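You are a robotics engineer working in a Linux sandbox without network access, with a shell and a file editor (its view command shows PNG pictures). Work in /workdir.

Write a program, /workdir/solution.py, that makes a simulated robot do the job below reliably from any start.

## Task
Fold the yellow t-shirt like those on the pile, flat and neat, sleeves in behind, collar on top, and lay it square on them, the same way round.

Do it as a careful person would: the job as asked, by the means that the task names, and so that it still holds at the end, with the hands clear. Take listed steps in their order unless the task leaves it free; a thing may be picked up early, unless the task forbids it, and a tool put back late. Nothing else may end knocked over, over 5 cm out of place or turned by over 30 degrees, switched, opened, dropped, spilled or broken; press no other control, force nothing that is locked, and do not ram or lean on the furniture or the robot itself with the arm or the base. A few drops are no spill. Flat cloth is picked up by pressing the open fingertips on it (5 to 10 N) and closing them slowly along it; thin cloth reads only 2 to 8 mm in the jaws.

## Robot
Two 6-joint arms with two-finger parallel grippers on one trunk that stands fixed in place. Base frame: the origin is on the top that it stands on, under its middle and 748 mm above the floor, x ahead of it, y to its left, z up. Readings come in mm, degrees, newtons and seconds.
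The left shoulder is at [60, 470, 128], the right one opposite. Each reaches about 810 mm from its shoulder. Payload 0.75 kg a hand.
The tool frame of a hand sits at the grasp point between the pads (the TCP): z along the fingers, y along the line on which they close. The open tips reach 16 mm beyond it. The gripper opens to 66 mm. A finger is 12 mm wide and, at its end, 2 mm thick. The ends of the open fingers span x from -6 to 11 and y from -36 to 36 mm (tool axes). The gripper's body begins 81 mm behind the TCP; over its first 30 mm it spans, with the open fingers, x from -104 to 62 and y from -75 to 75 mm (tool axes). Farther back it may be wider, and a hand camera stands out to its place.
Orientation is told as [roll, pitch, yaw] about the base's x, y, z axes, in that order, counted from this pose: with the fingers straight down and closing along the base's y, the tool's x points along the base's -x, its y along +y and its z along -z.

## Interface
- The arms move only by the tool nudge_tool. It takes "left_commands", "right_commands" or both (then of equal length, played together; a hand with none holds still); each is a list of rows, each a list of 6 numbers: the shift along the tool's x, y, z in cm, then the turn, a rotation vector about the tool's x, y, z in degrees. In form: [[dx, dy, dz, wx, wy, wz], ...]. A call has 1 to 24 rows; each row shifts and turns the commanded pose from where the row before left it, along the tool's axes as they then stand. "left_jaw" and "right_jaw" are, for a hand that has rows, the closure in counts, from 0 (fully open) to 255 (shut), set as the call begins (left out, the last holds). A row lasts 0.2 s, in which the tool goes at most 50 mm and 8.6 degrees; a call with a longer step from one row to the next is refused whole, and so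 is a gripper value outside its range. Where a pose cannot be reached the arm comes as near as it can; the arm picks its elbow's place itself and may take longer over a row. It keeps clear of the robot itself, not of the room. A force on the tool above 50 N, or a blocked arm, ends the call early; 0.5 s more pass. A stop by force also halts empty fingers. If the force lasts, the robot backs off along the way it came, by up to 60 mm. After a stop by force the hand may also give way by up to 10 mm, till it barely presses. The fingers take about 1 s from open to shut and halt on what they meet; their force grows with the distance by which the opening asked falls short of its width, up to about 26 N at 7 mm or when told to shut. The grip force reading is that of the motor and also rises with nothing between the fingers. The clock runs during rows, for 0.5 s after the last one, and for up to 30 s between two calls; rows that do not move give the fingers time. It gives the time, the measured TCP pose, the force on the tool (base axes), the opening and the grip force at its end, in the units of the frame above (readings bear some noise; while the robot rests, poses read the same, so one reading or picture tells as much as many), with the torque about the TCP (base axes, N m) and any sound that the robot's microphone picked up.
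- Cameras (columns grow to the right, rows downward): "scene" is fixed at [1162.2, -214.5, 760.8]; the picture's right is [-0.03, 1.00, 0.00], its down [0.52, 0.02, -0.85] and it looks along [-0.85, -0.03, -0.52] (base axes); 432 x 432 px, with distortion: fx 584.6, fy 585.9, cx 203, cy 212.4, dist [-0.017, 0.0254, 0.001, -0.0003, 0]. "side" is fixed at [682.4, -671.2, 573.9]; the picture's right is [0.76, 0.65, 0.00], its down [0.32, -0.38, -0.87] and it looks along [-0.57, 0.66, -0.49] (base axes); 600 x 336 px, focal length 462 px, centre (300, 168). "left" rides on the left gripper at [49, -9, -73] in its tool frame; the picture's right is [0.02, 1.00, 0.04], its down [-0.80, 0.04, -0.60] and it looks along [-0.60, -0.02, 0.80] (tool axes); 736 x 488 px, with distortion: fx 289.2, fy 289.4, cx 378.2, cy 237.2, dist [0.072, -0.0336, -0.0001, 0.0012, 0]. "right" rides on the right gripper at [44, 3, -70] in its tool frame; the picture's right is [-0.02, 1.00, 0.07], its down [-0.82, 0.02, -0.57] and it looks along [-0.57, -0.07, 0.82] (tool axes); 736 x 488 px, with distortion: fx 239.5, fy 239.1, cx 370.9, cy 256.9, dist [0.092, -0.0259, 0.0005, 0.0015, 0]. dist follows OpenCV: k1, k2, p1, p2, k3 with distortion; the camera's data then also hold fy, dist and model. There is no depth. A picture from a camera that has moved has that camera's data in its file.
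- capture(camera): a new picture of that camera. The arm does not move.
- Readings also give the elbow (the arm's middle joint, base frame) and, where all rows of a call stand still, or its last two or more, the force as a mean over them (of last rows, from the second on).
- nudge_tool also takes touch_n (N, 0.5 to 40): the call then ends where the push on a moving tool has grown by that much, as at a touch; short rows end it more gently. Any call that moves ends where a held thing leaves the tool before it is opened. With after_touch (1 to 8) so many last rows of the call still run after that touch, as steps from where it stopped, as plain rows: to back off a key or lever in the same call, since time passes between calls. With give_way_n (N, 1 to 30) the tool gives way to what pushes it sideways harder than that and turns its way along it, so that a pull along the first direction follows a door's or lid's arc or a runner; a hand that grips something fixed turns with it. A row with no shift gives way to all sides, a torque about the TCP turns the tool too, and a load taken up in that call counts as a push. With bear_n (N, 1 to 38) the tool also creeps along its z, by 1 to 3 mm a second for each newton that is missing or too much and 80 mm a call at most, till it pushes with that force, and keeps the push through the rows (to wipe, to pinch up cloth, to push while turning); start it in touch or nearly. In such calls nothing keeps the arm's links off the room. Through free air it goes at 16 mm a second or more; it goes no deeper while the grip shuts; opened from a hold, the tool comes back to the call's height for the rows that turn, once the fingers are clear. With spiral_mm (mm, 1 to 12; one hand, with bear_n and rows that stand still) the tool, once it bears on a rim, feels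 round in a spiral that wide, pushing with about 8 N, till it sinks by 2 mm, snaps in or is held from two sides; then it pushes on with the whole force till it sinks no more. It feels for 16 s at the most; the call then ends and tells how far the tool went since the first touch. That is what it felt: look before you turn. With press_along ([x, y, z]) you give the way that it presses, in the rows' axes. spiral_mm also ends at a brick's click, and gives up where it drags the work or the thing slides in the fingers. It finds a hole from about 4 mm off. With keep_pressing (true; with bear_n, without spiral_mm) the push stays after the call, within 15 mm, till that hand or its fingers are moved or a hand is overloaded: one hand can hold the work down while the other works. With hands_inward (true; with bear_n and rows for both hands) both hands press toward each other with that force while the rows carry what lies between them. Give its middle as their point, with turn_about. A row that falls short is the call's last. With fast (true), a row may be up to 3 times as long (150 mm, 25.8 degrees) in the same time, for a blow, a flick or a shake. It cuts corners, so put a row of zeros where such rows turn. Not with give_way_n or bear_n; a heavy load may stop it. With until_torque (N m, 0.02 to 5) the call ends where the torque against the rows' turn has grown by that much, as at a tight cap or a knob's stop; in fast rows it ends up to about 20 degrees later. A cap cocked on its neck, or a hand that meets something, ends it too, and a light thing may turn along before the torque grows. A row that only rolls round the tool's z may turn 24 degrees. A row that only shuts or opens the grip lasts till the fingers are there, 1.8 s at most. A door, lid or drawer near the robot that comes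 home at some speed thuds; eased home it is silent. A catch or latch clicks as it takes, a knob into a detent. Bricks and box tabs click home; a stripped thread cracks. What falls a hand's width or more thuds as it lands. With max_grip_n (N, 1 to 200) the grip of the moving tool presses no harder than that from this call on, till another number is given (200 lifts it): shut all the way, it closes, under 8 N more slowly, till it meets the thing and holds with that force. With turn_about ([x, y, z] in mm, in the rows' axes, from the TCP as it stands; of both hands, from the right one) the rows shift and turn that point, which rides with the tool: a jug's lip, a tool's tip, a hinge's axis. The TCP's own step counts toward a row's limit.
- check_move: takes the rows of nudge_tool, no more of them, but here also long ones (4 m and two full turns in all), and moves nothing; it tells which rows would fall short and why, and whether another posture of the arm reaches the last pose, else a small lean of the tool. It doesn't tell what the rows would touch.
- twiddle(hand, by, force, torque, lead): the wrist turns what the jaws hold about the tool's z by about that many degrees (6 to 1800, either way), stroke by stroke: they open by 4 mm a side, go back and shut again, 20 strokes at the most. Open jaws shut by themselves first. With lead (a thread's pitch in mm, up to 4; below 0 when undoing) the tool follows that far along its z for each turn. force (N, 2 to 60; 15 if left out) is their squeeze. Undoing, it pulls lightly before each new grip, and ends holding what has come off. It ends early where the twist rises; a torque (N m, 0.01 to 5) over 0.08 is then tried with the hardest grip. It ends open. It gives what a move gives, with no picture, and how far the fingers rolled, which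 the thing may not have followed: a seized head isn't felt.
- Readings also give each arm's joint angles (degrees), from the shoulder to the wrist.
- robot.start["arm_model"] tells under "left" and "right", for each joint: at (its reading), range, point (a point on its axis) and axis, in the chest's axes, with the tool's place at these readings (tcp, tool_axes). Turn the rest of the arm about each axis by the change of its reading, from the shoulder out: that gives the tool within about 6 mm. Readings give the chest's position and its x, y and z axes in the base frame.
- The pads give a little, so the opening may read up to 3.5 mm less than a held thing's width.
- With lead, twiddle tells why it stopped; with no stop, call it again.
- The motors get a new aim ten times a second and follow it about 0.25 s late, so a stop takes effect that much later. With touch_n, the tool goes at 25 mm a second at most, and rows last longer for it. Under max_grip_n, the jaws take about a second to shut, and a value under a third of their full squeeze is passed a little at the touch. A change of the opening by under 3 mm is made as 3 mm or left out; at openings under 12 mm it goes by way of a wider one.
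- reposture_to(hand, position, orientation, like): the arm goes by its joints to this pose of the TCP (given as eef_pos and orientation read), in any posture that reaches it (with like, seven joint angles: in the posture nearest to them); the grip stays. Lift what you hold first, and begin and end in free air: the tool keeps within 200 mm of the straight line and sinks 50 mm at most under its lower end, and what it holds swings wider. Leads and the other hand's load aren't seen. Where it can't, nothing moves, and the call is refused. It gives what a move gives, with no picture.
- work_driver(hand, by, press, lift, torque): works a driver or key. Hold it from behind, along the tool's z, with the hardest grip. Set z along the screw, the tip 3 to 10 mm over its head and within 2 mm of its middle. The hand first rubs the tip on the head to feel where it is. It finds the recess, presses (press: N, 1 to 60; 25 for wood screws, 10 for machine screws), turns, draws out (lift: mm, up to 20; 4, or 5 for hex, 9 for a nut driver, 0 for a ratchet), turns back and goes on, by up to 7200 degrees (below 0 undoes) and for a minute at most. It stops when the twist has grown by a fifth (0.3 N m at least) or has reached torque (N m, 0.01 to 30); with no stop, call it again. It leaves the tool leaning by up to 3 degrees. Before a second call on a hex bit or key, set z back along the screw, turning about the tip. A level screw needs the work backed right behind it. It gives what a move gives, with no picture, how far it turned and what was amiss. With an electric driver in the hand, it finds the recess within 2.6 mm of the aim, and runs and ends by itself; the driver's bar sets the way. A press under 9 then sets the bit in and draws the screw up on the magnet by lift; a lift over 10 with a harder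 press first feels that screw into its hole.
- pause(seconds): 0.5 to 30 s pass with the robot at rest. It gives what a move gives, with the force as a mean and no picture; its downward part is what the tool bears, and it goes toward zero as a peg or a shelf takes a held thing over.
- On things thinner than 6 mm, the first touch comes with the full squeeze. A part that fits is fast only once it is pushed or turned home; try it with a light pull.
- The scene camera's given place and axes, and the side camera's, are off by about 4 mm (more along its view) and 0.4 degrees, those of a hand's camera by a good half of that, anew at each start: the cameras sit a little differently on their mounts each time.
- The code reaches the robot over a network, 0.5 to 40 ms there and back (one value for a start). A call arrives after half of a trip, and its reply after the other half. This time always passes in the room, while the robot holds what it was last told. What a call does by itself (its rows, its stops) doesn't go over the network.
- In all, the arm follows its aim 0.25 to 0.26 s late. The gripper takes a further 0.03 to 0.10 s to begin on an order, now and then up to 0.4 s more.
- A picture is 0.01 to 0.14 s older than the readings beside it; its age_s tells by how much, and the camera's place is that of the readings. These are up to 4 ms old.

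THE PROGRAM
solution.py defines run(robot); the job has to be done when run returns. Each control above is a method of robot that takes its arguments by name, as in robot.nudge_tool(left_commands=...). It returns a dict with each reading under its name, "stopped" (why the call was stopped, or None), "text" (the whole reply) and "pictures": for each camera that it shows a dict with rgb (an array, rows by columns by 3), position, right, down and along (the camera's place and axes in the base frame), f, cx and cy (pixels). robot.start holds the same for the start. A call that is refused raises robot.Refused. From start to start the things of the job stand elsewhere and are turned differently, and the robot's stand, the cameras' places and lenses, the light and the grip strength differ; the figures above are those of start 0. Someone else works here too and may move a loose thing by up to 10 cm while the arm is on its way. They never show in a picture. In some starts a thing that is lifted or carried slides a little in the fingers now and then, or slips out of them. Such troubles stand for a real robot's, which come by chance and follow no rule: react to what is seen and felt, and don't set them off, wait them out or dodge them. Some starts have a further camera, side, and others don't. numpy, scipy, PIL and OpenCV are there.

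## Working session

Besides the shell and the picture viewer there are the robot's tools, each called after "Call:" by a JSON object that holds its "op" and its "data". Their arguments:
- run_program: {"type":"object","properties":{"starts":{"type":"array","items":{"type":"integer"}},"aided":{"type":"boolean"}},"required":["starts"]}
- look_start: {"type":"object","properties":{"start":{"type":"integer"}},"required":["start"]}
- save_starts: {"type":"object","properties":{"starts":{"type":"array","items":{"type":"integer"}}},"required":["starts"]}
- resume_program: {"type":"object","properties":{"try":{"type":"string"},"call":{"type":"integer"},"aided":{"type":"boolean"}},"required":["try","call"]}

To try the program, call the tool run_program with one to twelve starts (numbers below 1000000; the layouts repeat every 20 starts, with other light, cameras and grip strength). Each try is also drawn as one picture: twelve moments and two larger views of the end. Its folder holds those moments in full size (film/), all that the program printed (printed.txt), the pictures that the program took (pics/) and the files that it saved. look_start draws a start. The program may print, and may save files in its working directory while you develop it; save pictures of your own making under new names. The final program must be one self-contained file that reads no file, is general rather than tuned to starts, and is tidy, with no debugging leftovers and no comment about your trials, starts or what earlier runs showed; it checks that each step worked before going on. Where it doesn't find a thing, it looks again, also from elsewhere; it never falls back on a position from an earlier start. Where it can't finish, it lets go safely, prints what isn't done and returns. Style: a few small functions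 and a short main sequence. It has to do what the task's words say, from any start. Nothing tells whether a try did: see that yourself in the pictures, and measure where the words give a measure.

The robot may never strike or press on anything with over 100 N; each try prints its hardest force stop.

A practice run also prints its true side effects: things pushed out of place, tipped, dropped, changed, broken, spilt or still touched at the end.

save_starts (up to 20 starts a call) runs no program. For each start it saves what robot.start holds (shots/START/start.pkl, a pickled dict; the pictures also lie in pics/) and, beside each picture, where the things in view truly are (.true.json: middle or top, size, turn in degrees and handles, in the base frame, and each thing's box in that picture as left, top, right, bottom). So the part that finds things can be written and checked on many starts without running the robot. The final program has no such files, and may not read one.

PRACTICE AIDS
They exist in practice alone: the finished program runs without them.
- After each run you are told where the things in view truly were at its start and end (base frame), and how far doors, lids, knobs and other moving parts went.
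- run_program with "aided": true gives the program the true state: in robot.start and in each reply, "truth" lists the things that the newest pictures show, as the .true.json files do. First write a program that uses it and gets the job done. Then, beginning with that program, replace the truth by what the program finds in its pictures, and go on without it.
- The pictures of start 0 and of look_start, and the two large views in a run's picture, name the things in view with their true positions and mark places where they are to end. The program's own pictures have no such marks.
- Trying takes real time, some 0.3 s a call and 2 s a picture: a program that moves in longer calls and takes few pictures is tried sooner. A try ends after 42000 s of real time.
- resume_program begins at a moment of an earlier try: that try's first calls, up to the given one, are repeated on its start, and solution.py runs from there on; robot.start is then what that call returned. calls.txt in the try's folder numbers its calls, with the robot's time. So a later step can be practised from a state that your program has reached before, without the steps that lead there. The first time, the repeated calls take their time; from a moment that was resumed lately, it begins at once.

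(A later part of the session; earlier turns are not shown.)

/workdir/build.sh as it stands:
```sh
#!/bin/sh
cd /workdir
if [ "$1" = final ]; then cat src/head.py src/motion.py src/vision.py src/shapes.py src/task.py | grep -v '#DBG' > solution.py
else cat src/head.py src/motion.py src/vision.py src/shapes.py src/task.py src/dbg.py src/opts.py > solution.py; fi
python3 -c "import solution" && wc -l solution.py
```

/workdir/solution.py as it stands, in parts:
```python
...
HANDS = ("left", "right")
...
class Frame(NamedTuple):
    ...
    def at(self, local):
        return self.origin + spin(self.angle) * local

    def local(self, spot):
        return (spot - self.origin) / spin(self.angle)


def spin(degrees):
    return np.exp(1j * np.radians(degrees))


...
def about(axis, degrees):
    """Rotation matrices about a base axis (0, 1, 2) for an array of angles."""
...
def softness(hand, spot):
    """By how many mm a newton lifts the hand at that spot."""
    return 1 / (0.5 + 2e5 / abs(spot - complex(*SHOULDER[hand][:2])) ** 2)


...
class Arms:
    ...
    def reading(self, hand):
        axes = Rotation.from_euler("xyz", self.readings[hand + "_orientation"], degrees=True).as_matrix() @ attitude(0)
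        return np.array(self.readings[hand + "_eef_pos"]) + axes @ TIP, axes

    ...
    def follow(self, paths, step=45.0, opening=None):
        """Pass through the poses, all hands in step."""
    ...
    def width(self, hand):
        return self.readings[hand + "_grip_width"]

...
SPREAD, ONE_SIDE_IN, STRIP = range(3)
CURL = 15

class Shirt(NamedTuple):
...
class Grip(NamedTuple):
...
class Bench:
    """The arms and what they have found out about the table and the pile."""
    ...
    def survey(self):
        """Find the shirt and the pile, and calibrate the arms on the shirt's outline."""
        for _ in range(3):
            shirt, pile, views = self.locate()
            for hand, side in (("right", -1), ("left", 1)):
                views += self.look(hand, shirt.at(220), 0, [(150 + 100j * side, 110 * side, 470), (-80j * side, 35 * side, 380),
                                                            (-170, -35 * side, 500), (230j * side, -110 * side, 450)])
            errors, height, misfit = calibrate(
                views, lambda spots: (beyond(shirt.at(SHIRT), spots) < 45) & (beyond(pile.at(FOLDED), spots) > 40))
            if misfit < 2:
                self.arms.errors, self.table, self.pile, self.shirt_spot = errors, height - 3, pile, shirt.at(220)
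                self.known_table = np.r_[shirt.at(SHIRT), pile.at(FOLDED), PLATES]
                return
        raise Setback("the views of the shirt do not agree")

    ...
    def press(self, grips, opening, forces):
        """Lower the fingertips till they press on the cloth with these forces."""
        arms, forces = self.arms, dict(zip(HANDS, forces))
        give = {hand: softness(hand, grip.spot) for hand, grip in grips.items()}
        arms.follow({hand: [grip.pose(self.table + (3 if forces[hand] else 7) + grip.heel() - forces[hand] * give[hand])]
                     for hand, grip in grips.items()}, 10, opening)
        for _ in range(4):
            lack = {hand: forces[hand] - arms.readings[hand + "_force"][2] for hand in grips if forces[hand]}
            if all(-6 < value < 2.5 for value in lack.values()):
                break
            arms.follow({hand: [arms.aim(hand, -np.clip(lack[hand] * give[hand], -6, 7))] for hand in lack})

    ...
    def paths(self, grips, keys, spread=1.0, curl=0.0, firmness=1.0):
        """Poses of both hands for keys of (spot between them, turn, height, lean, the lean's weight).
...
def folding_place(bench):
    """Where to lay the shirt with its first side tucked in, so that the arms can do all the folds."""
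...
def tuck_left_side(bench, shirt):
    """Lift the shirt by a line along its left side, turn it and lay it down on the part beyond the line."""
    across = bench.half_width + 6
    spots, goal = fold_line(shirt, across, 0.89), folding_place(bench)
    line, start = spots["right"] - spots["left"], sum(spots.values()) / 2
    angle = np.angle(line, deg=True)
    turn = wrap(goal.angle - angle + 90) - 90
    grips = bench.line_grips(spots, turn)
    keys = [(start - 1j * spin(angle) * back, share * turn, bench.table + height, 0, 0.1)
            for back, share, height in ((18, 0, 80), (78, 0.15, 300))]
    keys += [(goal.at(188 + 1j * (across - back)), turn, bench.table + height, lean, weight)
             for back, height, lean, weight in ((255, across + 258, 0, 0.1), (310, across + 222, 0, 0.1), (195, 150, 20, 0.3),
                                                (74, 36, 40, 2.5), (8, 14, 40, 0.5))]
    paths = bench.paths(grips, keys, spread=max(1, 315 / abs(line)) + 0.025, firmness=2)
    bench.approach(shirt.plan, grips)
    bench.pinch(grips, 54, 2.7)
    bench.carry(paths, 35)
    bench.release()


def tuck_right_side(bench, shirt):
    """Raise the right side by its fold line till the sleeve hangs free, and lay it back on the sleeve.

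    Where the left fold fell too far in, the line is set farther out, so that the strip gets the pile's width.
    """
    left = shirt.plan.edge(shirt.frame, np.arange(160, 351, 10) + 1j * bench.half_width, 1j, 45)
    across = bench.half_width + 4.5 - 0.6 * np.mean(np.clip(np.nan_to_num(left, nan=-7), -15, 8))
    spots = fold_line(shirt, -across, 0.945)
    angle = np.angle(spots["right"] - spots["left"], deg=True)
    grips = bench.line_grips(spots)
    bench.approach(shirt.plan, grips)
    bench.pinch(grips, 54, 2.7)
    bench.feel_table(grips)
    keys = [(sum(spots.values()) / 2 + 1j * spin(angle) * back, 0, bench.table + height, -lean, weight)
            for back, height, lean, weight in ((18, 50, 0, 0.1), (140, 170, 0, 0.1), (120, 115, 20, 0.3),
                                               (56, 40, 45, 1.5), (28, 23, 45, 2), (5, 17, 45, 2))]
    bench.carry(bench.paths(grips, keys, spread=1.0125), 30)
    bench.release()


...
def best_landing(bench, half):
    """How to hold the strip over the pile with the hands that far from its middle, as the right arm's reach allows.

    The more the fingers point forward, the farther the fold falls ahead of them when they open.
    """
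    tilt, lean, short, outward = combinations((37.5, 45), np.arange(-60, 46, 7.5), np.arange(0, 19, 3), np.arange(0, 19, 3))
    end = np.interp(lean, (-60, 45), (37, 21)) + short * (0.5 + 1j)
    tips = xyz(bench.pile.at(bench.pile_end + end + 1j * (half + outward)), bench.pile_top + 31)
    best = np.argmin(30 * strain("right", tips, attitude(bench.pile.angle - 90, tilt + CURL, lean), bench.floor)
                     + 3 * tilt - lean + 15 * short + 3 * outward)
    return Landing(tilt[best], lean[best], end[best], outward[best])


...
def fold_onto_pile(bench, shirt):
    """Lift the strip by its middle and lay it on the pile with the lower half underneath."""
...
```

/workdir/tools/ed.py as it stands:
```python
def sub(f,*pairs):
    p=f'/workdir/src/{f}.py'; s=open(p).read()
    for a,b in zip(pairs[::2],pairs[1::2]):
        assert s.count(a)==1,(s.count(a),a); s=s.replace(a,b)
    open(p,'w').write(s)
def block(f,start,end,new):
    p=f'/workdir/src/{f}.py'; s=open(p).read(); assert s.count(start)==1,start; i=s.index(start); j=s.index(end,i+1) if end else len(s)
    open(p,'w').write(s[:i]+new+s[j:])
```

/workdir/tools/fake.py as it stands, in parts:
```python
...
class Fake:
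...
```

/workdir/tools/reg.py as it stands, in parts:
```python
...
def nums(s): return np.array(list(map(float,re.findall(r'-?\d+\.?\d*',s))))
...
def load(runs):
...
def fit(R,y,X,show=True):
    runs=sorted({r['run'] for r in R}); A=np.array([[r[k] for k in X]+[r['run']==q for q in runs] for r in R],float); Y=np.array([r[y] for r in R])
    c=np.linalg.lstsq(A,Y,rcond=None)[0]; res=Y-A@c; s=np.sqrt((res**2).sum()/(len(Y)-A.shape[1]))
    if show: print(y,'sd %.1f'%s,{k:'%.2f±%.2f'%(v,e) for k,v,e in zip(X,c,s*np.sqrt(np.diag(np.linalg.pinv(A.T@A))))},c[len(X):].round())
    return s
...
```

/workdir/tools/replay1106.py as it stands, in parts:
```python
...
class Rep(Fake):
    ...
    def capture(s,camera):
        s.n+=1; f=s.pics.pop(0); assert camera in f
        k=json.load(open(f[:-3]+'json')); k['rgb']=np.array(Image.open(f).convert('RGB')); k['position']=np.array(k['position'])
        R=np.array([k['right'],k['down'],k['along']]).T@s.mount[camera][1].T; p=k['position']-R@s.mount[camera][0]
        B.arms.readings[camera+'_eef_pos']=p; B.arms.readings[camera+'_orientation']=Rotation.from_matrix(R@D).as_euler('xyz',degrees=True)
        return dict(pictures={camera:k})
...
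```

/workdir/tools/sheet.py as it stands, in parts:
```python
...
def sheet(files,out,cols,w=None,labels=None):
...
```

```bash
cd /workdir && cat > src/exp2.py <<'EOF'

def held(robot):
    B=Bench(robot); B.pile=Frame(900+900j,0); grips={}
    tips={h:B.arms.reading(h)[0] for h in HANDS}; B.table=np.mean([t[2] for t in tips.values()])-6
    for h in HANDS:
        R=B.arms.reading(h)[1]; yaw=np.degrees(np.arctan2(R[1,1],R[0,1]))-90
        grips[h]=Grip(complex(*tips[h][:2]),yaw,7.5*round(np.degrees(np.arcsin((complex(*R[:2,2])/spin(yaw)).real))/7.5))
    B.arms.sent={h:(tips[h]-[0,0,12*softness(h,grips[h].spot)],B.arms.reading(h)[1]) for h in HANDS}
    l,r=grips['left'].spot,grips['right'].spot
    return B,grips,Frame((l+r)/2,np.angle(r-l,deg=True)-90)
def state(B,tag,cam='side'):
    l,r=(B.arms.reading(h)[0] for h in HANDS); F=Frame(complex(*(l+r)[:2])/2,np.angle(complex(*(r-l)[:2]),deg=True)-90)
    for t in B.robot.capture(camera=cam).get('truth',[]):
        if t['name'].startswith('yellow'):
            c=np.array(t['own_corners']+[t['neck']]); q=F.local(c[:,0]+1j*c[:,1])
            print(tag,'z%d'%((l+r)[2]/2),'ovl %d'%(q[2]-q[3]).imag,'hem %d %d'%tuple(q[:2].imag),'neck %d'%q[4].imag,end='; ')
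EOF
cat > /tmp/e.py <<'EOF'
def run(robot):
    B,grips,fold=held(robot); state(B,'')
    keys=[(fold.at(a),0,B.table+h,a/3,0.1) for a,h in ((18,50),(90,160),(81,230))]+[(fold.at(-50),0,B.table+280,0,.3)]
    P=B.paths(grips,keys,spread=1.08,curl=CURL,firmness=4)
    for i in range(len(P['left'])):
        B.arms.follow({h:p[i:i+1] for h,p in P.items()},32); state(B,'')
    base={h:P[h][-1] for h in HANDS}
    for c in (15,-15,-30,0):
        B.arms.follow({h:[(t,R@about(1,-c))] for h,(t,R) in base.items()}); state(B,'curl%+d'%c)
EOF
./build.sh final; cat src/exp2.py /tmp/e.py >> solution.py
```

```text
1002 solution.py
```

Call:
{"op": "resume_program", "data": {"try": "046_start1217", "call": 98, "aided": true}}

```text
start 1217: the program ran to its end; ended at 247 s after 33 calls; force stops 0; side effects: child tee is still touched; picture: runs/048_start1217/film.png
truly, at the start (base frame, mm): yellow t-shirt middle [290.0, -190.0, -2.0], its own corners (two of the hem, then the upper outer ends) [[80.0, -48.0, -3.0], [92.0, -349.0, -2.0], [401.0, -416.0, -2.0], [382.0, 44.0, -2.0]], the middle of its top edge [470.0, -183.0, -3.0], 100% lying open; folded yellow t-shirt middle [212.0, 150.0, 46.0], turned 119.0 degrees; folded yellow t-shirt middle [215.0, 146.0, 25.0], turned 120.0 degrees; folded yellow t-shirt middle [217.0, 152.0, 5.0], turned 117.0 degrees
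truly, at the end (base frame, mm): yellow t-shirt middle [328.0, -167.0, 198.0], its own corners (two of the hem, then the upper outer ends) [[368.0, -165.0, 122.0], [302.0, -168.0, 98.0], [346.0, -160.0, 129.0], [325.0, -160.0, 152.0]], the middle of its top edge [353.0, -168.0, 111.0], 10% lying open; folded yellow t-shirt middle [212.0, 150.0, 46.0], turned 119.0 degrees; folded yellow t-shirt middle [215.0, 146.0, 25.0], turned 120.0 degrees; folded yellow t-shirt middle [217.0, 152.0, 5.0], turned 117.0 degrees
 z2 ovl 99 hem 34 -66 neck 13;  z22 ovl 98 hem 34 -70 neck 23;  z34 ovl 97 hem 37 -65 neck 19;  z71 ovl 97 hem 42 -55 neck 18;  z110 ovl 73 hem 50 -39 neck 15;  z151 ovl 41 hem 14 -28 neck 3;  z185 ovl 36 hem 11 -22 neck 0;  z213 ovl 28 hem 20 -7 neck 18;  z229 ovl 29 hem 21 -9 neck 19;  z241 ovl 31 hem 22 -13 neck 19;  z253 ovl 29 hem 20 -15 neck 18;  z266 ovl 29 hem 18 -14 neck 17; curl+15 z266 ovl 25 hem 21 5 neck 20; curl-15 z269 ovl 13 hem 45 -56 neck 11; curl-30 z252 ovl -23 hem 81 -77 neck 32; curl+0 z268 ovl 16 hem 36 -16 neck 25;
```

```bash
cd /workdir && cat > tools/sidefilm.py <<'EOF'
import sys,glob,cv2,numpy as np
sys.path.insert(0,'tools'); from sheet import sheet
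d=sorted(glob.glob('runs/*'))[-1]; cam=sys.argv[1]; fs=sorted(glob.glob(d+f'/pics/*_{cam}.png')); idx=eval(sys.argv[2]); ims=[]
for i in idx:
    im=cv2.imread(fs[i]); b,g,r=cv2.split(im.astype(float)+5); m=(np.log(g/b)>.5)&(r>g*.9)&(g>70)
    n,lb,st,ce=cv2.connectedComponentsWithStats(m.astype(np.uint8)); big=[k for k in range(1,n) if st[k,4]>900]; x,y=np.int32(min(ce[big].tolist()))
    ims.append(cv2.resize(cv2.getRectSubPix(im,(170,170),(float(x),float(y-10))),(340,340),interpolation=cv2.INTER_CUBIC))
sheet(ims,'view/a.png',min(5,len(ims)),300,list(map(str,idx)))
EOF
python3 tools/sidefilm.py side "[-16,-13,-12,-11,-10,-9,-5,-4,-3,-2]"
```

```text
(no output)
```

View /workdir/view/a.png

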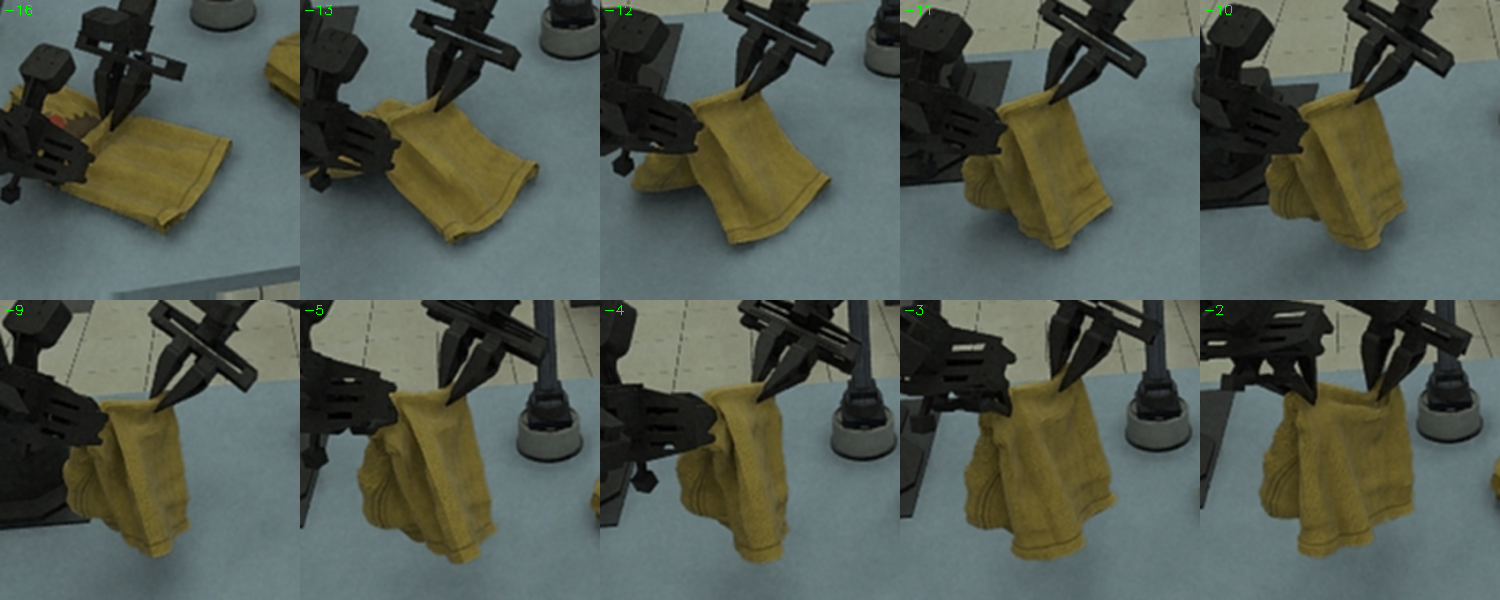

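```bash
cd /workdir && cat > tools/e2.sh <<'EOS'
#!/bin/sh
cd /workdir; ./build.sh final >/dev/null; cat src/exp2.py >> solution.py
cat >> solution.py <<EOF
def run(robot):
    K,curl,spread,step,lean=((18,50),(90,160),(81,230)),15,1.08,32,1/3
    $1
    B,grips,fold=held(robot); state(B,'')
    keys=[(fold.at(a),0,B.table+h,a*lean,0.1) for a,h in K]+[(fold.at(-50),0,B.table+280,0,.3)]
    B.arms.follow(B.paths(grips,keys,spread=spread,curl=curl,firmness=4),step); state(B,'')
EOF
EOS
chmod +x tools/e2.sh; tools/e2.sh "K=((-18,50),(-90,160),(-81,230))"
```

```text
(no output)
```

Call:
{"op": "resume_program", "data": {"try": "046_start1217", "call": 98, "aided": true}}

```text
start 1217: the program ran to its end; ended at 234 s after 4 calls; force stops 0; side effects: child tee is still touched; picture: runs/049_start1217/film.png
truly, at the start (base frame, mm): yellow t-shirt middle [290.0, -190.0, -2.0], its own corners (two of the hem, then the upper outer ends) [[80.0, -48.0, -3.0], [92.0, -349.0, -2.0], [401.0, -416.0, -2.0], [382.0, 44.0, -2.0]], the middle of its top edge [470.0, -183.0, -3.0], 100% lying open; folded yellow t-shirt middle [212.0, 150.0, 46.0], turned 119.0 degrees; folded yellow t-shirt middle [215.0, 146.0, 25.0], turned 120.0 degrees; folded yellow t-shirt middle [217.0, 152.0, 5.0], turned 117.0 degrees
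truly, at the end (base frame, mm): yellow t-shirt middle [333.0, -156.0, 195.0], its own corners (two of the hem, then the upper outer ends) [[365.0, -152.0, 117.0], [312.0, -134.0, 96.0], [351.0, -155.0, 123.0], [327.0, -138.0, 149.0]], the middle of its top edge [344.0, -162.0, 104.0], 12% lying open; folded yellow t-shirt middle [212.0, 150.0, 46.0], turned 119.0 degrees; folded yellow t-shirt middle [215.0, 146.0, 25.0], turned 120.0 degrees; folded yellow t-shirt middle [217.0, 152.0, 5.0], turned 117.0 degrees
 z2 ovl 99 hem 34 -66 neck 13;  z266 ovl 30 hem 23 -30 neck 12;
```

```bash
/workdir/tools/e2.sh "curl=30"
```

```text
(no output)
```

Call:
{"op": "resume_program", "data": {"try": "046_start1217", "call": 98, "aided": true}}

```text
start 1217: the program ran to its end; ended at 235 s after 4 calls; force stops 0; side effects: child tee is still touched; picture: runs/050_start1217/film.png
truly, at the start (base frame, mm): yellow t-shirt middle [290.0, -190.0, -2.0], its own corners (two of the hem, then the upper outer ends) [[80.0, -48.0, -3.0], [92.0, -349.0, -2.0], [401.0, -416.0, -2.0], [382.0, 44.0, -2.0]], the middle of its top edge [470.0, -183.0, -3.0], 100% lying open; folded yellow t-shirt middle [212.0, 150.0, 46.0], turned 119.0 degrees; folded yellow t-shirt middle [215.0, 146.0, 25.0], turned 120.0 degrees; folded yellow t-shirt middle [217.0, 152.0, 5.0], turned 117.0 degrees
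truly, at the end (base frame, mm): yellow t-shirt middle [333.0, -163.0, 204.0], its own corners (two of the hem, then the upper outer ends) [[387.0, -134.0, 133.0], [350.0, -145.0, 109.0], [354.0, -161.0, 138.0], [319.0, -146.0, 162.0]], the middle of its top edge [341.0, -165.0, 116.0], 13% lying open; folded yellow t-shirt middle [212.0, 150.0, 46.0], turned 119.0 degrees; folded yellow t-shirt middle [215.0, 146.0, 25.0], turned 120.0 degrees; folded yellow t-shirt middle [217.0, 152.0, 5.0], turned 117.0 degrees
 z2 ovl 99 hem 34 -66 neck 13;  z267 ovl 36 hem 28 6 neck 10;
```

```bash
/workdir/tools/e2.sh "K=((30,40),(110,75),(170,130),(150,200),(81,240))"
```

```text
(no output)
```

Call:
{"op": "resume_program", "data": {"try": "046_start1217", "call": 98, "aided": true}}

```text
start 1217: the program ran to its end; ended at 237 s after 5 calls; force stops 0; side effects: child tee is still touched; picture: runs/051_start1217/film.png
truly, at the start (base frame, mm): yellow t-shirt middle [290.0, -190.0, -2.0], its own corners (two of the hem, then the upper outer ends) [[80.0, -48.0, -3.0], [92.0, -349.0, -2.0], [401.0, -416.0, -2.0], [382.0, 44.0, -2.0]], the middle of its top edge [470.0, -183.0, -3.0], 100% lying open; folded yellow t-shirt middle [212.0, 150.0, 46.0], turned 119.0 degrees; folded yellow t-shirt middle [215.0, 146.0, 25.0], turned 120.0 degrees; folded yellow t-shirt middle [217.0, 152.0, 5.0], turned 117.0 degrees
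truly, at the end (base frame, mm): yellow t-shirt middle [332.0, -161.0, 202.0], its own corners (two of the hem, then the upper outer ends) [[362.0, -142.0, 129.0], [332.0, -141.0, 97.0], [346.0, -154.0, 127.0], [308.0, -147.0, 160.0]], the middle of its top edge [336.0, -162.0, 115.0], 13% lying open; folded yellow t-shirt middle [212.0, 150.0, 46.0], turned 119.0 degrees; folded yellow t-shirt middle [215.0, 146.0, 25.0], turned 120.0 degrees; folded yellow t-shirt middle [217.0, 152.0, 5.0], turned 117.0 degrees
 z2 ovl 99 hem 34 -66 neck 13;  z267 ovl 35 hem 15 -9 neck 5;
```

```bash
cd /workdir; ./build.sh final >/dev/null; cat src/exp2.py >> solution.py; cat >> solution.py <<'EOF'
def run(robot):
    B=Bench(robot); state(B,''); robot.capture(camera='scene')
    for h in HANDS: t,R=B.arms.reading(h); print(t.round(),R[:,2].round(2),B.arms.width(h),end=' ')
EOF
```

```text
(no output)
```

Call:
{"op": "resume_program", "data": {"try": "047_start1305", "call": 93, "aided": true}}

```text
start 1305: the program ran to its end; ended at 230 s after 3 calls; force stops 0; side effects: child tee is still touched; picture: runs/052_start1305/film.png
truly, at the start (base frame, mm): yellow t-shirt middle [419.0, -193.0, -3.0], its own corners (two of the hem, then the upper outer ends) [[228.0, -34.0, -4.0], [209.0, -333.0, -4.0], [435.0, -291.0, 16.0], [540.0, 23.0, -4.0]], the middle of its top edge [599.0, -213.0, -4.0], 98% lying open; folded yellow t-shirt middle [498.0, 200.0, 45.0], turned 91.0 degrees; folded yellow t-shirt middle [497.0, 192.0, 24.0], turned 92.0 degrees; folded yellow t-shirt middle [502.0, 200.0, 4.0], turned 89.0 degrees; price stand middle [112.0, 328.0, 50.0], turned 26.0 degrees
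truly, at the end (base frame, mm): yellow t-shirt middle [347.0, -36.0, 195.0], its own corners (two of the hem, then the upper outer ends) [[414.0, -59.0, 92.0], [328.0, -17.0, 91.0], [381.0, -50.0, 156.0], [326.0, -23.0, 168.0]], the middle of its top edge [359.0, -55.0, 109.0], 11% lying open; folded yellow t-shirt middle [498.0, 200.0, 45.0], turned 91.0 degrees; folded yellow t-shirt middle [497.0, 192.0, 24.0], turned 92.0 degrees; folded yellow t-shirt middle [502.0, 200.0, 4.0], turned 89.0 degrees
 z260 ovl 60 hem 67 -26 neck 19; [307. -14. 260.] [ 0.67 -0.41 -0.61] 7.6 [386. -64. 262.] [-0.58  0.55 -0.6 ] 6.5
```

Call:
{"op": "resume_program", "data": {"try": "047_start1305", "call": 94, "aided": true}}

```text
start 1305: the program ran to its end; ended at 233 s after 3 calls; force stops 0; side effects: child tee is still touched; picture: runs/053_start1305/film.png
truly, at the start (base frame, mm): yellow t-shirt middle [419.0, -193.0, -3.0], its own corners (two of the hem, then the upper outer ends) [[228.0, -34.0, -4.0], [209.0, -333.0, -4.0], [435.0, -291.0, 16.0], [540.0, 23.0, -4.0]], the middle of its top edge [599.0, -213.0, -4.0], 98% lying open; folded yellow t-shirt middle [498.0, 200.0, 45.0], turned 91.0 degrees; folded yellow t-shirt middle [497.0, 192.0, 24.0], turned 92.0 degrees; folded yellow t-shirt middle [502.0, 200.0, 4.0], turned 89.0 degrees; price stand middle [112.0, 328.0, 50.0], turned 26.0 degrees
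truly, at the end (base frame, mm): yellow t-shirt middle [399.0, 217.0, 180.0], its own corners (two of the hem, then the upper outer ends) [[414.0, 134.0, 69.0], [399.0, 255.0, 85.0], [398.0, 183.0, 141.0], [393.0, 247.0, 152.0]], the middle of its top edge [375.0, 212.0, 88.0], 11% lying open; folded yellow t-shirt middle [498.0, 200.0, 45.0], turned 91.0 degrees; folded yellow t-shirt middle [497.0, 192.0, 24.0], turned 92.0 degrees; folded yellow t-shirt middle [502.0, 200.0, 4.0], turned 89.0 degrees; price stand middle [112.0, 328.0, 50.0], turned 26.0 degrees
 z243 ovl 64 hem 76 -44 neck -2; [392. 256. 252.] [ 0.28 -0.77 -0.57] 7.6 [395. 164. 236.] [ 0.31  0.79 -0.53] 6.5
```

Call:
{"op": "resume_program", "data": {"try": "047_start1305", "call": 92, "aided": true}}

```text
start 1305: the program ran to its end; ended at 224 s after 3 calls; force stops 0; side effects: child tee is still touched; picture: runs/054_start1305/film.png
truly, at the start (base frame, mm): yellow t-shirt middle [419.0, -193.0, -3.0], its own corners (two of the hem, then the upper outer ends) [[228.0, -34.0, -4.0], [209.0, -333.0, -4.0], [435.0, -291.0, 16.0], [540.0, 23.0, -4.0]], the middle of its top edge [599.0, -213.0, -4.0], 98% lying open; folded yellow t-shirt middle [498.0, 200.0, 45.0], turned 91.0 degrees; folded yellow t-shirt middle [497.0, 192.0, 24.0], turned 92.0 degrees; folded yellow t-shirt middle [502.0, 200.0, 4.0], turned 89.0 degrees; price stand middle [112.0, 328.0, 50.0], turned 26.0 degrees
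truly, at the end (base frame, mm): yellow t-shirt middle [329.0, -140.0, 2.0], its own corners (two of the hem, then the upper outer ends) [[385.0, 24.0, -5.0], [324.0, 27.0, -5.0], [368.0, -215.0, -1.0], [273.0, -210.0, -5.0]], the middle of its top edge [315.0, -289.0, -4.0], 43% lying open; folded yellow t-shirt middle [497.0, 192.0, 24.0], turned 92.0 degrees; folded yellow t-shirt middle [498.0, 200.0, 45.0], turned 91.0 degrees; folded yellow t-shirt middle [502.0, 200.0, 4.0], turned 89.0 degrees
 z1 ovl 94 hem 18 -42 neck 8; [ 292. -132.    3.] [ 0.64 -0.09 -0.77] 8.3 [ 378. -148.    1.] [-0.61  0.04 -0.79] 6.8
```

```bash
cd /workdir; grep -A14 -h "^landing" runs/036_start497/log.txt | cut -c1-190; for d in runs/036_*; do echo -n "${d#*start}: "; grep -h "^landing" $d/log.txt | tr '\n' ' '; grep -A14 -h "^landing" $d/log.txt | grep -c "Fz.*w 6[0-9]" ; done; python3 - <<'EOF'
import sys; sys.path.insert(0,'tools')
from reg import *
R=[r for r in load('031 032 033 036'.split()) if abs(r['top'])<40]
for r in R:
    e=nums([l for l in open(f"/workdir/runs/{r['run']}_start{r['n']}/log.txt") if l.startswith('END')][-1]); C=e[2:10].reshape(4,2)
    r['f']=np.sort(C[:,0])[:2].mean(); r['c']=e[18]; r['m']=e[0]; r['hm']=(e[10]+e[12])/2
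for y in 'f c m hm'.split(): fit(R,y,['lean','short']); fit(R,y,['px'])
EOF
```

```text
landing 37.5 15.0 (26,0) 0
left leans [[0 37 0] [0 52 -15] [0 52 -37] [0 52 -22] [0 52 -7] [0 52 -7] [0 52 -7] [0 52 -7] [0 52 -7] [0 52 -15]] strain 0.00
right leans [[0 37 0] [0 52 0] [0 52 0] [0 52 0] [0 52 0] [0 52 0] [0 52 0] [0 52 0] [0 52 7] [0 52 7]] strain 0.00
travel [10 20 20 18 28 28 18 28 28 26 36 36]
[1635] t209.0 l [ 250 -164   85] e [ 2  5 -7] 2 Fz 1.4 w 66.1 | r [ 335 -236  166] e [-1 -2  0] 1 Fz -1.8 w 66.1 | 
[1638] t210.4 l [ 251 -177   48] e [ 3  2 -5] 1 Fz 1.9 w 66.1 | r [ 327 -220   48] e [4 0 4] 1 Fz 0.8 w 66.1 | 
close look 0.02 {left:[(251,-177) -29.4 37.5] right:[(327,-220) -209.4 37.5]}
[1690] t212.8 l [ 251 -177  -11] e [ 4 -4 13] 2 Fz 14.2 w 62.9 | r [ 327 -220   -4] e [4 1 7] 1 Fz 10.1 w 63.2 | 
miss 2.8
[1731] t213.9 l [ 252 -175   38] e [ -1   5 -30] 3 Fz -2.4 w 62.9 | r [ 326 -222   38] e [-2 -2 -9] 1 Fz -2.8 w 62.9 | 
[1755] t216.3 l [ 252 -175   38] e [  0   6 -29] 3 Fz -1.9 w 62.9 | r [ 326 -222   38] e [-2 -2 -9] 1 Fz -1.8 w 62.9 | 
[1789] t217.8 l [ 252 -175  -11] e [ 3 -4 13] 2 Fz 10.6 w 62.9 | r [ 326 -222   -4] e [5 0 7] 1 Fz 10.6 w 63.2 | 
[1981] t221.5 l [ 252 -175  -11] e [ 3 -5 13] 2 Fz 13.4 w 6.7 | r [ 326 -222   -4] e [4 2 7] 1 Fz 12.1 w 7.2 | 
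[2213] t226.8 l [231 -60 269] e [  2  -3 -16] 2 Fz 1.5 w 6.4 | r [ 303 -121  269] e [ 2  2 -8] 1 Fz 1.1 w 6.7 | 
[2351] t230.0 l [105 143 244] e [-1 -1 -4] 1 Fz 1.8 w 6.4 | r [154  62 244] e [-2  0 -1] 1 Fz 1.0 w 6.7 | 
481: landing 37.5 -22.5 (31,0) 0 6
482: landing 37.5 45.0 (21,0) 0 7
484: landing 37.5 45.0 (21,0) 0 8
486: landing 37.5 45.0 (21,0) 0 6
488: landing 37.5 15.0 (26,0) 0 8
490: landing 37.5 45.0 (21,0) 0 7
492: landing 37.5 -37.5 (34,0) 0 9
494: landing 37.5 7.5 (27,0) 0 7
496: landing 37.5 -7.5 (29,0) 0 8
497: landing 37.5 15.0 (26,0) 0 6
498: landing 37.5 -30.0 (32,0) 0 9
502: landing 37.5 45.0 (21,0) 0 9
f sd 4.8 {'lean': '0.09±0.02', 'short': '-0.00±0.00'} [-96. -90. -89. -89.]
f sd 5.7 {'px': '-0.00±0.01'} [-95. -90. -89. -88.]
c sd 6.2 {'lean': '0.07±0.03', 'short': '0.00±0.00'} [88. 91. 93. 92.]
c sd 6.6 {'px': '-0.00±0.01'} [89. 92. 93. 94.]
m sd 5.3 {'lean': '0.10±0.02', 'short': '0.00±0.00'} [-12.  -6.  -5.  -6.]
m sd 6.4 {'px': '-0.01±0.01'} [-10.  -4.  -3.  -2.]
hm sd 7.3 {'lean': '0.06±0.03', 'short': '-0.00±0.00'} [63. 71. 72. 73.]
hm sd 7.5 {'px': '0.00±0.01'} [63. 70. 71. 73.]
```

```bash
cd /workdir; python3 - <<'EOF'
exec(open('tools/ed.py').read())
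sub('task','(-60, 45), (37, 21))','(-60, 45), (46, 21))','''        for _ in range(4):
            lack''','''        for _ in range(3):
            lack''','CURL = 15','CURL = 22.5','across = bench.half_width + 6','across = bench.half_width + 3.5',
'across = bench.half_width + 4.5 - 0.6 * np.mean(np.clip(np.nan_to_num(left, nan=-7), -15, 8))','across = bench.half_width + 1 - 0.6 * np.mean(np.clip(np.nan_to_num(left, nan=-9), -17, 8))')
EOF
./build.sh; cat > tools/lean3.py <<'EOF'
import sys,numpy as np
from multiprocessing import Pool
sys.path.insert(0,'/workdir'); sys.path.insert(0,'/workdir/tools')
import solution as S
from fake import Fake
def one(n):
  out=[]
  for S.CURL in (15,22.5):
    S.dbg=lambda *a:0
    f=Fake(n); b=S.Bench(f); b.table=f.z; b.pile=f.p; b.pile_top=f.z+60; b.half_width=81.5; b.pile_end=212; b.known_table=np.r_[f.f.at(S.SHIRT),f.p.at(S.FOLDED),S.PLATES]
    F=S.folding_place(b); S.measure_strip=lambda *a:(F,77); b.pinch=b.approach=b.release=b.carry=b.lined_up=lambda *a:0; b.arms.against_sag=lambda *a:0
    def d(*a):
        if a[0]=='landing': out.append('| %d,%d,%d,%d'%(a[1],a[2],a[3].imag,a[4]))
        elif a[1]=='leans': L=np.array(a[2])[1:]; out.append('%s tw%d t%d..%d end%s s%d'%(a[0][0],abs(L[:,0]).max(),L[:,1].min(),L[:,1].max(),L[-3:,1],a[4]))
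    S.dbg=d; S.fold_onto_pile(b,S.Shirt(None,F,2))
  return '%2d '%n+' '.join(out)
if __name__=='__main__': print('\n'.join(Pool(4).map(one,[n for n in range(20) if n!=7])))
EOF
OMP_NUM_THREADS=1 python3 tools/lean3.py | sed 's/ tw0//g;s/ s0//g;s/end//g;s/t52..52 \[52 52 52\]/ok/g;s/t60..60 \[60 60 60\]/ok/g'
```

```text
1090 solution.py
 0 | 37,22,0,0 l t45..52 [52 52 52] r ok | 37,45,0,0 l tw7 t45..60 [60 60 60] r ok
 1 | 37,-15,0,0 l t45..52 [52 52 45] r t45..52 [52 52 52] | 37,-15,0,0 l tw7 ok r tw7 t52..60 [60 60 60]
 2 | 37,45,0,0 l t45..52 [45 52 52] r t45..52 [52 52 52] | 37,45,0,0 l tw7 t52..60 [52 60 60] r t52..60 [60 60 60]
 3 | 37,-22,0,0 l t45..52 [52 52 52] r ok | 37,-22,0,0 l tw7 t45..60 [60 60 60] r ok
 4 | 37,45,0,0 l t45..52 [52 52 52] r ok | 37,45,0,0 l tw7 t52..60 [60 60 60] r t52..60 [60 60 60]
 5 | 37,-52,0,3 l ok r t45..52 [52 52 52] | 37,-60,0,0 l t52..60 [60 60 52] r tw7 t52..60 [60 60 60]
 6 | 37,45,0,0 l ok r ok | 37,45,0,0 l t52..60 [60 60 60] r ok
 8 | 37,15,0,0 l tw7 t37..52 [52 52 37] r t45..52 [52 52 52] | 37,22,0,0 l tw7 t37..60 [60 52 37] r t52..60 [60 60 60]
 9 | 37,45,0,0 l ok r ok | 37,45,0,0 l t52..60 [60 60 60] r ok
10 | 37,45,0,0 l ok r ok | 37,0,0,0 l t52..60 [60 60 60] r ok
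11 | 37,37,0,0 l t45..52 [52 52 52] r t45..52 [52 52 52] | 37,45,0,0 l t45..60 [60 60 60] r t52..60 [60 60 60]
12 | 37,-37,0,0 l t45..52 [52 52 52] r ok | 37,-37,0,0 l t45..60 [60 60 60] r t52..60 [60 60 60]
13 | 37,45,0,0 l tw7 t30..52 [52 52 30] r t45..52 [52 52 52] | 37,45,0,0 l tw7 t22..60 [60 60 22] r t52..60 [60 60 60]
14 | 37,7,0,0 l t45..52 [52 52 52] r ok | 37,22,0,0 l tw7 t45..60 [60 60 60] r ok
15 | 37,-7,0,0 l tw7 ok r ok | 37,-7,0,0 l tw7 ok r t52..60 [60 60 60]
16 | 37,0,0,0 l t37..52 [52 52 37] r ok | 37,7,0,0 l tw7 t37..60 [60 52 37] r t52..60 [60 60 60]
17 | 37,15,0,0 l t37..52 [52 52 37] r ok | 37,22,0,0 l tw7 t52..60 [60 60 52] r ok
18 | 37,-22,0,0 l t45..52 [52 52 45] r ok | 37,-22,0,0 l tw7 t52..60 [60 60 52] r t52..60 [60 60 60]
19 | 45,-52,0,6 l t52..60 [60 60 60] r t52..60 [60 60 60] | 37,-52,0,6 l t52..60 [60 60 60] r t52..60 [60 60 60]
```

Call:
{"op": "run_program", "data": {"starts": [1304,1305,1317,1221,1213,1219,1102,1312,1216,1110], "aided": true}}

```text
start 1304: the program ran to its end; ended at 318 s after 138 calls; force stops 0; side effects: none; picture: runs/055_start1304/film.png
truly, at the start (base frame, mm): yellow t-shirt middle [292.0, -186.0, -2.0], its own corners (two of the hem, then the upper outer ends) [[78.0, -48.0, -3.0], [96.0, -348.0, -2.0], [406.0, -410.0, -1.0], [379.0, 50.0, -1.0]], the middle of its top edge [472.0, -175.0, -3.0], 100% lying open; folded yellow t-shirt middle [223.0, 193.0, 46.0], turned 80.0 degrees; folded yellow t-shirt middle [223.0, 188.0, 26.0], turned 82.0 degrees; folded yellow t-shirt middle [230.0, 193.0, 6.0], turned 79.0 degrees
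truly, at the end (base frame, mm): yellow t-shirt middle [218.0, 194.0, 69.0], its own corners (two of the hem, then the upper outer ends) [[138.0, 185.0, 67.0], [156.0, 239.0, 67.0], [151.0, 167.0, 79.0], [160.0, 235.0, 73.0]], the middle of its top edge [126.0, 211.0, 56.0], 27% lying open; folded yellow t-shirt middle [223.0, 193.0, 46.0], turned 80.0 degrees; folded yellow t-shirt middle [223.0, 188.0, 26.0], turned 82.0 degrees; folded yellow t-shirt middle [230.0, 193.0, 6.0], turned 79.0 degrees

start 1305: the program ran to its end; ended at 298 s after 127 calls; force stops 0; side effects: none; picture: runs/055_start1305/film.png
truly, at the start (base frame, mm): yellow t-shirt middle [419.0, -193.0, -3.0], its own corners (two of the hem, then the upper outer ends) [[228.0, -34.0, -4.0], [209.0, -333.0, -4.0], [435.0, -291.0, 16.0], [540.0, 23.0, -4.0]], the middle of its top edge [599.0, -213.0, -4.0], 98% lying open; folded yellow t-shirt middle [498.0, 200.0, 45.0], turned 91.0 degrees; folded yellow t-shirt middle [497.0, 192.0, 24.0], turned 92.0 degrees; folded yellow t-shirt middle [502.0, 200.0, 4.0], turned 89.0 degrees; price stand middle [112.0, 328.0, 50.0], turned 26.0 degrees
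truly, at the end (base frame, mm): yellow t-shirt middle [503.0, 195.0, 71.0], its own corners (two of the hem, then the upper outer ends) [[437.0, 157.0, 65.0], [438.0, 222.0, 62.0], [456.0, 184.0, 58.0], [472.0, 208.0, 68.0]], the middle of its top edge [394.0, 180.0, 52.0], 27% lying open; price stand middle [112.0, 328.0, 50.0], turned 26.0 degrees; folded yellow t-shirt middle [498.0, 200.0, 45.0], turned 91.0 degrees; folded yellow t-shirt middle [497.0, 192.0, 24.0], turned 92.0 degrees; folded yellow t-shirt middle [502.0, 200.0, 4.0], turned 89.0 degrees

start 1317: the program ran to its end; ended at 290 s after 127 calls; force stops 0; side effects: none; picture: runs/055_start1317/film.png
truly, at the start (base frame, mm): yellow t-shirt middle [290.0, -190.0, -2.0], its own corners (two of the hem, then the upper outer ends) [[80.0, -48.0, -3.0], [92.0, -349.0, -2.0], [401.0, -416.0, -2.0], [382.0, 44.0, -2.0]], the middle of its top edge [470.0, -183.0, -3.0], 100% lying open; folded yellow t-shirt middle [212.0, 150.0, 46.0], turned 119.0 degrees; folded yellow t-shirt middle [215.0, 146.0, 25.0], turned 120.0 degrees; folded yellow t-shirt middle [217.0, 152.0, 5.0], turned 117.0 degrees
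truly, at the end (base frame, mm): yellow t-shirt middle [219.0, 157.0, 70.0], its own corners (two of the hem, then the upper outer ends) [[158.0, 113.0, 63.0], [137.0, 147.0, 62.0], [176.0, 104.0, 80.0], [158.0, 146.0, 67.0]], the middle of its top edge [136.0, 114.0, 60.0], 28% lying open; folded yellow t-shirt middle [212.0, 150.0, 46.0], turned 119.0 degrees; folded yellow t-shirt middle [215.0, 146.0, 25.0], turned 120.0 degrees; folded yellow t-shirt middle [217.0, 152.0, 5.0], turned 117.0 degrees

start 1221: the program ran to its end; ended at 306 s after 134 calls; force stops 0; side effects: none; picture: runs/055_start1221/film.png
truly, at the start (base frame, mm): yellow t-shirt middle [352.0, -143.0, -6.0], its own corners (two of the hem, then the upper outer ends) [[99.0, -159.0, -7.0], [292.0, -390.0, -6.0], [578.0, -255.0, -5.0], [282.0, 98.0, -5.0]], the middle of its top edge [491.0, -27.0, -7.0], 100% lying open; folded yellow t-shirt middle [168.0, 196.0, 42.0], turned 132.0 degrees; folded yellow t-shirt middle [171.0, 190.0, 22.0], turned 133.0 degrees; folded yellow t-shirt middle [170.0, 200.0, 1.0], turned 131.0 degrees
truly, at the end (base frame, mm): yellow t-shirt middle [172.0, 208.0, 66.0], its own corners (two of the hem, then the upper outer ends) [[122.0, 152.0, 55.0], [106.0, 177.0, 60.0], [184.0, 142.0, 64.0], [126.0, 213.0, 72.0]], the middle of its top edge [105.0, 139.0, 64.0], 24% lying open; folded yellow t-shirt middle [171.0, 207.0, 42.0], turned 131.0 degrees; folded yellow t-shirt middle [171.0, 190.0, 22.0], turned 133.0 degrees; folded yellow t-shirt middle [170.0, 200.0, 1.0], turned 131.0 degrees

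start 1213: the program ran to its end; ended at 297 s after 133 calls; force stops 0; side effects: none; picture: runs/055_start1213/film.png
truly, at the start (base frame, mm): yellow t-shirt middle [338.0, -126.0, -6.0], its own corners (two of the hem, then the upper outer ends) [[83.0, -143.0, -6.0], [271.0, -233.0, 1.0], [558.0, -250.0, -7.0], [272.0, 111.0, -6.0]], the middle of its top edge [477.0, -20.0, -7.0], 96% lying open; folded yellow t-shirt middle [100.0, 198.0, 42.0], turned 108.0 degrees; folded yellow t-shirt middle [103.0, 195.0, 21.0], turned 109.0 degrees; folded yellow t-shirt middle [106.0, 203.0, 1.0], turned 107.0 degrees
truly, at the end (base frame, mm): yellow t-shirt middle [112.0, 205.0, 64.0], its own corners (two of the hem, then the upper outer ends) [[29.0, 145.0, 58.0], [30.0, 245.0, 53.0], [82.0, 158.0, 72.0], [67.0, 227.0, 60.0]], the middle of its top edge [25.0, 168.0, 58.0], 26% lying open; folded yellow t-shirt middle [100.0, 198.0, 42.0], turned 108.0 degrees; folded yellow t-shirt middle [103.0, 195.0, 21.0], turned 109.0 degrees; folded yellow t-shirt middle [106.0, 203.0, 1.0], turned 107.0 degrees

start 1219: the program ran to its end; ended at 285 s after 128 calls; force stops 0; side effects: none; picture: runs/055_start1219/film.png
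truly, at the start (base frame, mm): yellow t-shirt middle [439.0, -103.0, 2.0], its own corners (two of the hem, then the upper outer ends) [[241.0, 56.0, 1.0], [232.0, -245.0, 1.0], [520.0, -334.0, 3.0], [552.0, 122.0, 2.0]], the middle of its top edge [617.0, -113.0, 1.0], 100% lying open; folded yellow t-shirt middle [427.0, 272.0, 50.0], turned 81.0 degrees; folded yellow t-shirt middle [425.0, 267.0, 30.0], turned 82.0 degrees; folded yellow t-shirt middle [432.0, 272.0, 9.0], turned 80.0 degrees
truly, at the end (base frame, mm): yellow t-shirt middle [426.0, 270.0, 75.0], its own corners (two of the hem, then the upper outer ends) [[350.0, 260.0, 63.0], [350.0, 303.0, 69.0], [390.0, 232.0, 85.0], [385.0, 305.0, 80.0]], the middle of its top edge [330.0, 278.0, 62.0], 26% lying open; price stand middle [197.0, 441.0, 55.0], turned 92.0 degrees; folded yellow t-shirt middle [426.0, 271.0, 50.0], turned 83.0 degrees; folded yellow t-shirt middle [426.0, 267.0, 30.0], turned 82.0 degrees; folded yellow t-shirt middle [432.0, 272.0, 9.0], turned 80.0 degrees

start 1102: the program ran to its end; ended at 327 s after 146 calls; force stops 0; side effects: none; picture: runs/055_start1102/film.png
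truly, at the start (base frame, mm): yellow t-shirt middle [296.0, -193.0, -6.0], its own corners (two of the hem, then the upper outer ends) [[84.0, -54.0, -8.0], [106.0, -355.0, -7.0], [421.0, -405.0, -8.0], [403.0, 23.0, -8.0]], the middle of its top edge [429.0, -216.0, -8.0], 96% lying open; folded yellow t-shirt middle [211.0, 198.0, 41.0], turned 96.0 degrees; folded yellow t-shirt middle [211.0, 192.0, 20.0], turned 97.0 degrees; folded yellow t-shirt middle [215.0, 200.0, 0.0], turned 94.0 degrees
truly, at the end (base frame, mm): yellow t-shirt middle [212.0, 198.0, 66.0], its own corners (two of the hem, then the upper outer ends) [[153.0, 183.0, 54.0], [125.0, 203.0, 56.0], [165.0, 189.0, 72.0], [189.0, 198.0, 76.0]], the middle of its top edge [121.0, 207.0, 60.0], 24% lying open; folded yellow t-shirt middle [211.0, 198.0, 41.0], turned 96.0 degrees; folded yellow t-shirt middle [211.0, 192.0, 20.0], turned 97.0 degrees; folded yellow t-shirt middle [215.0, 200.0, 0.0], turned 94.0 degrees

start 1312: the program ran to its end; ended at 299 s after 132 calls; force stops 0; side effects: none; picture: runs/055_start1312/film.png
truly, at the start (base frame, mm): yellow t-shirt middle [409.0, -162.0, -6.0], its own corners (two of the hem, then the upper outer ends) [[188.0, -36.0, -8.0], [222.0, -335.0, -7.0], [525.0, -357.0, -3.0], [484.0, 76.0, -7.0]], the middle of its top edge [587.0, -145.0, -8.0], 100% lying open; folded yellow t-shirt middle [376.0, 230.0, 41.0], turned 102.0 degrees; folded yellow t-shirt middle [376.0, 222.0, 21.0], turned 103.0 degrees; folded yellow t-shirt middle [380.0, 229.0, 1.0], turned 101.0 degrees
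truly, at the end (base frame, mm): yellow t-shirt middle [375.0, 230.0, 68.0], its own corners (two of the hem, then the upper outer ends) [[307.0, 158.0, 55.0], [288.0, 239.0, 59.0], [356.0, 194.0, 67.0], [333.0, 217.0, 78.0]], the middle of its top edge [291.0, 197.0, 53.0], 24% lying open; folded yellow t-shirt middle [376.0, 230.0, 41.0], turned 102.0 degrees; folded yellow t-shirt middle [376.0, 222.0, 21.0], turned 103.0 degrees; folded yellow t-shirt middle [380.0, 229.0, 1.0], turned 101.0 degrees

start 1216: the program ran to its end; ended at 295 s after 133 calls; force stops 0; side effects: none; picture: runs/055_start1216/film.png
truly, at the start (base frame, mm): yellow t-shirt middle [295.0, -188.0, -3.0], its own corners (two of the hem, then the upper outer ends) [[77.0, -56.0, -3.0], [104.0, -356.0, -2.0], [416.0, -409.0, -2.0], [375.0, 50.0, -2.0]], the middle of its top edge [474.0, -172.0, -3.0], 100% lying open; folded yellow t-shirt middle [182.0, 197.0, 46.0], turned 120.0 degrees; folded yellow t-shirt middle [185.0, 192.0, 25.0], turned 121.0 degrees; folded yellow t-shirt middle [187.0, 198.0, 5.0], turned 119.0 degrees
truly, at the end (base frame, mm): yellow t-shirt middle [187.0, 203.0, 69.0], its own corners (two of the hem, then the upper outer ends) [[132.0, 138.0, 63.0], [106.0, 187.0, 68.0], [170.0, 148.0, 72.0], [132.0, 216.0, 66.0]], the middle of its top edge [103.0, 150.0, 58.0], 27% lying open; folded yellow t-shirt middle [182.0, 197.0, 46.0], turned 120.0 degrees; folded yellow t-shirt middle [185.0, 192.0, 25.0], turned 121.0 degrees; folded yellow t-shirt middle [187.0, 198.0, 5.0], turned 119.0 degrees

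start 1110: the program ran to its end; ended at 340 s after 154 calls; force stops 0; side effects: none; picture: runs/055_start1110/film.png
truly, at the start (base frame, mm): yellow t-shirt middle [246.0, -187.0, -5.0], its own corners (two of the hem, then the upper outer ends) [[123.0, -175.0, 16.0], [41.0, -335.0, -5.0], [348.0, -411.0, -7.0], [339.0, 48.0, -6.0]], the middle of its top edge [424.0, -180.0, -7.0], 97% lying open; folded yellow t-shirt middle [263.0, 188.0, 42.0], turned 58.0 degrees; folded yellow t-shirt middle [265.0, 183.0, 22.0], turned 59.0 degrees; folded yellow t-shirt middle [273.0, 183.0, 1.0], turned 56.0 degrees
truly, at the end (base frame, mm): yellow t-shirt middle [260.0, 189.0, 67.0], its own corners (two of the hem, then the upper outer ends) [[183.0, 215.0, 58.0], [201.0, 241.0, 56.0], [207.0, 181.0, 76.0], [217.0, 146.0, 78.0]], the middle of its top edge [199.0, 256.0, 54.0], 25% lying open; folded yellow t-shirt middle [263.0, 188.0, 42.0], turned 58.0 degrees; folded yellow t-shirt middle [265.0, 183.0, 22.0], turned 59.0 degrees; folded yellow t-shirt middle [273.0, 183.0, 1.0], turned 56.0 degrees
```

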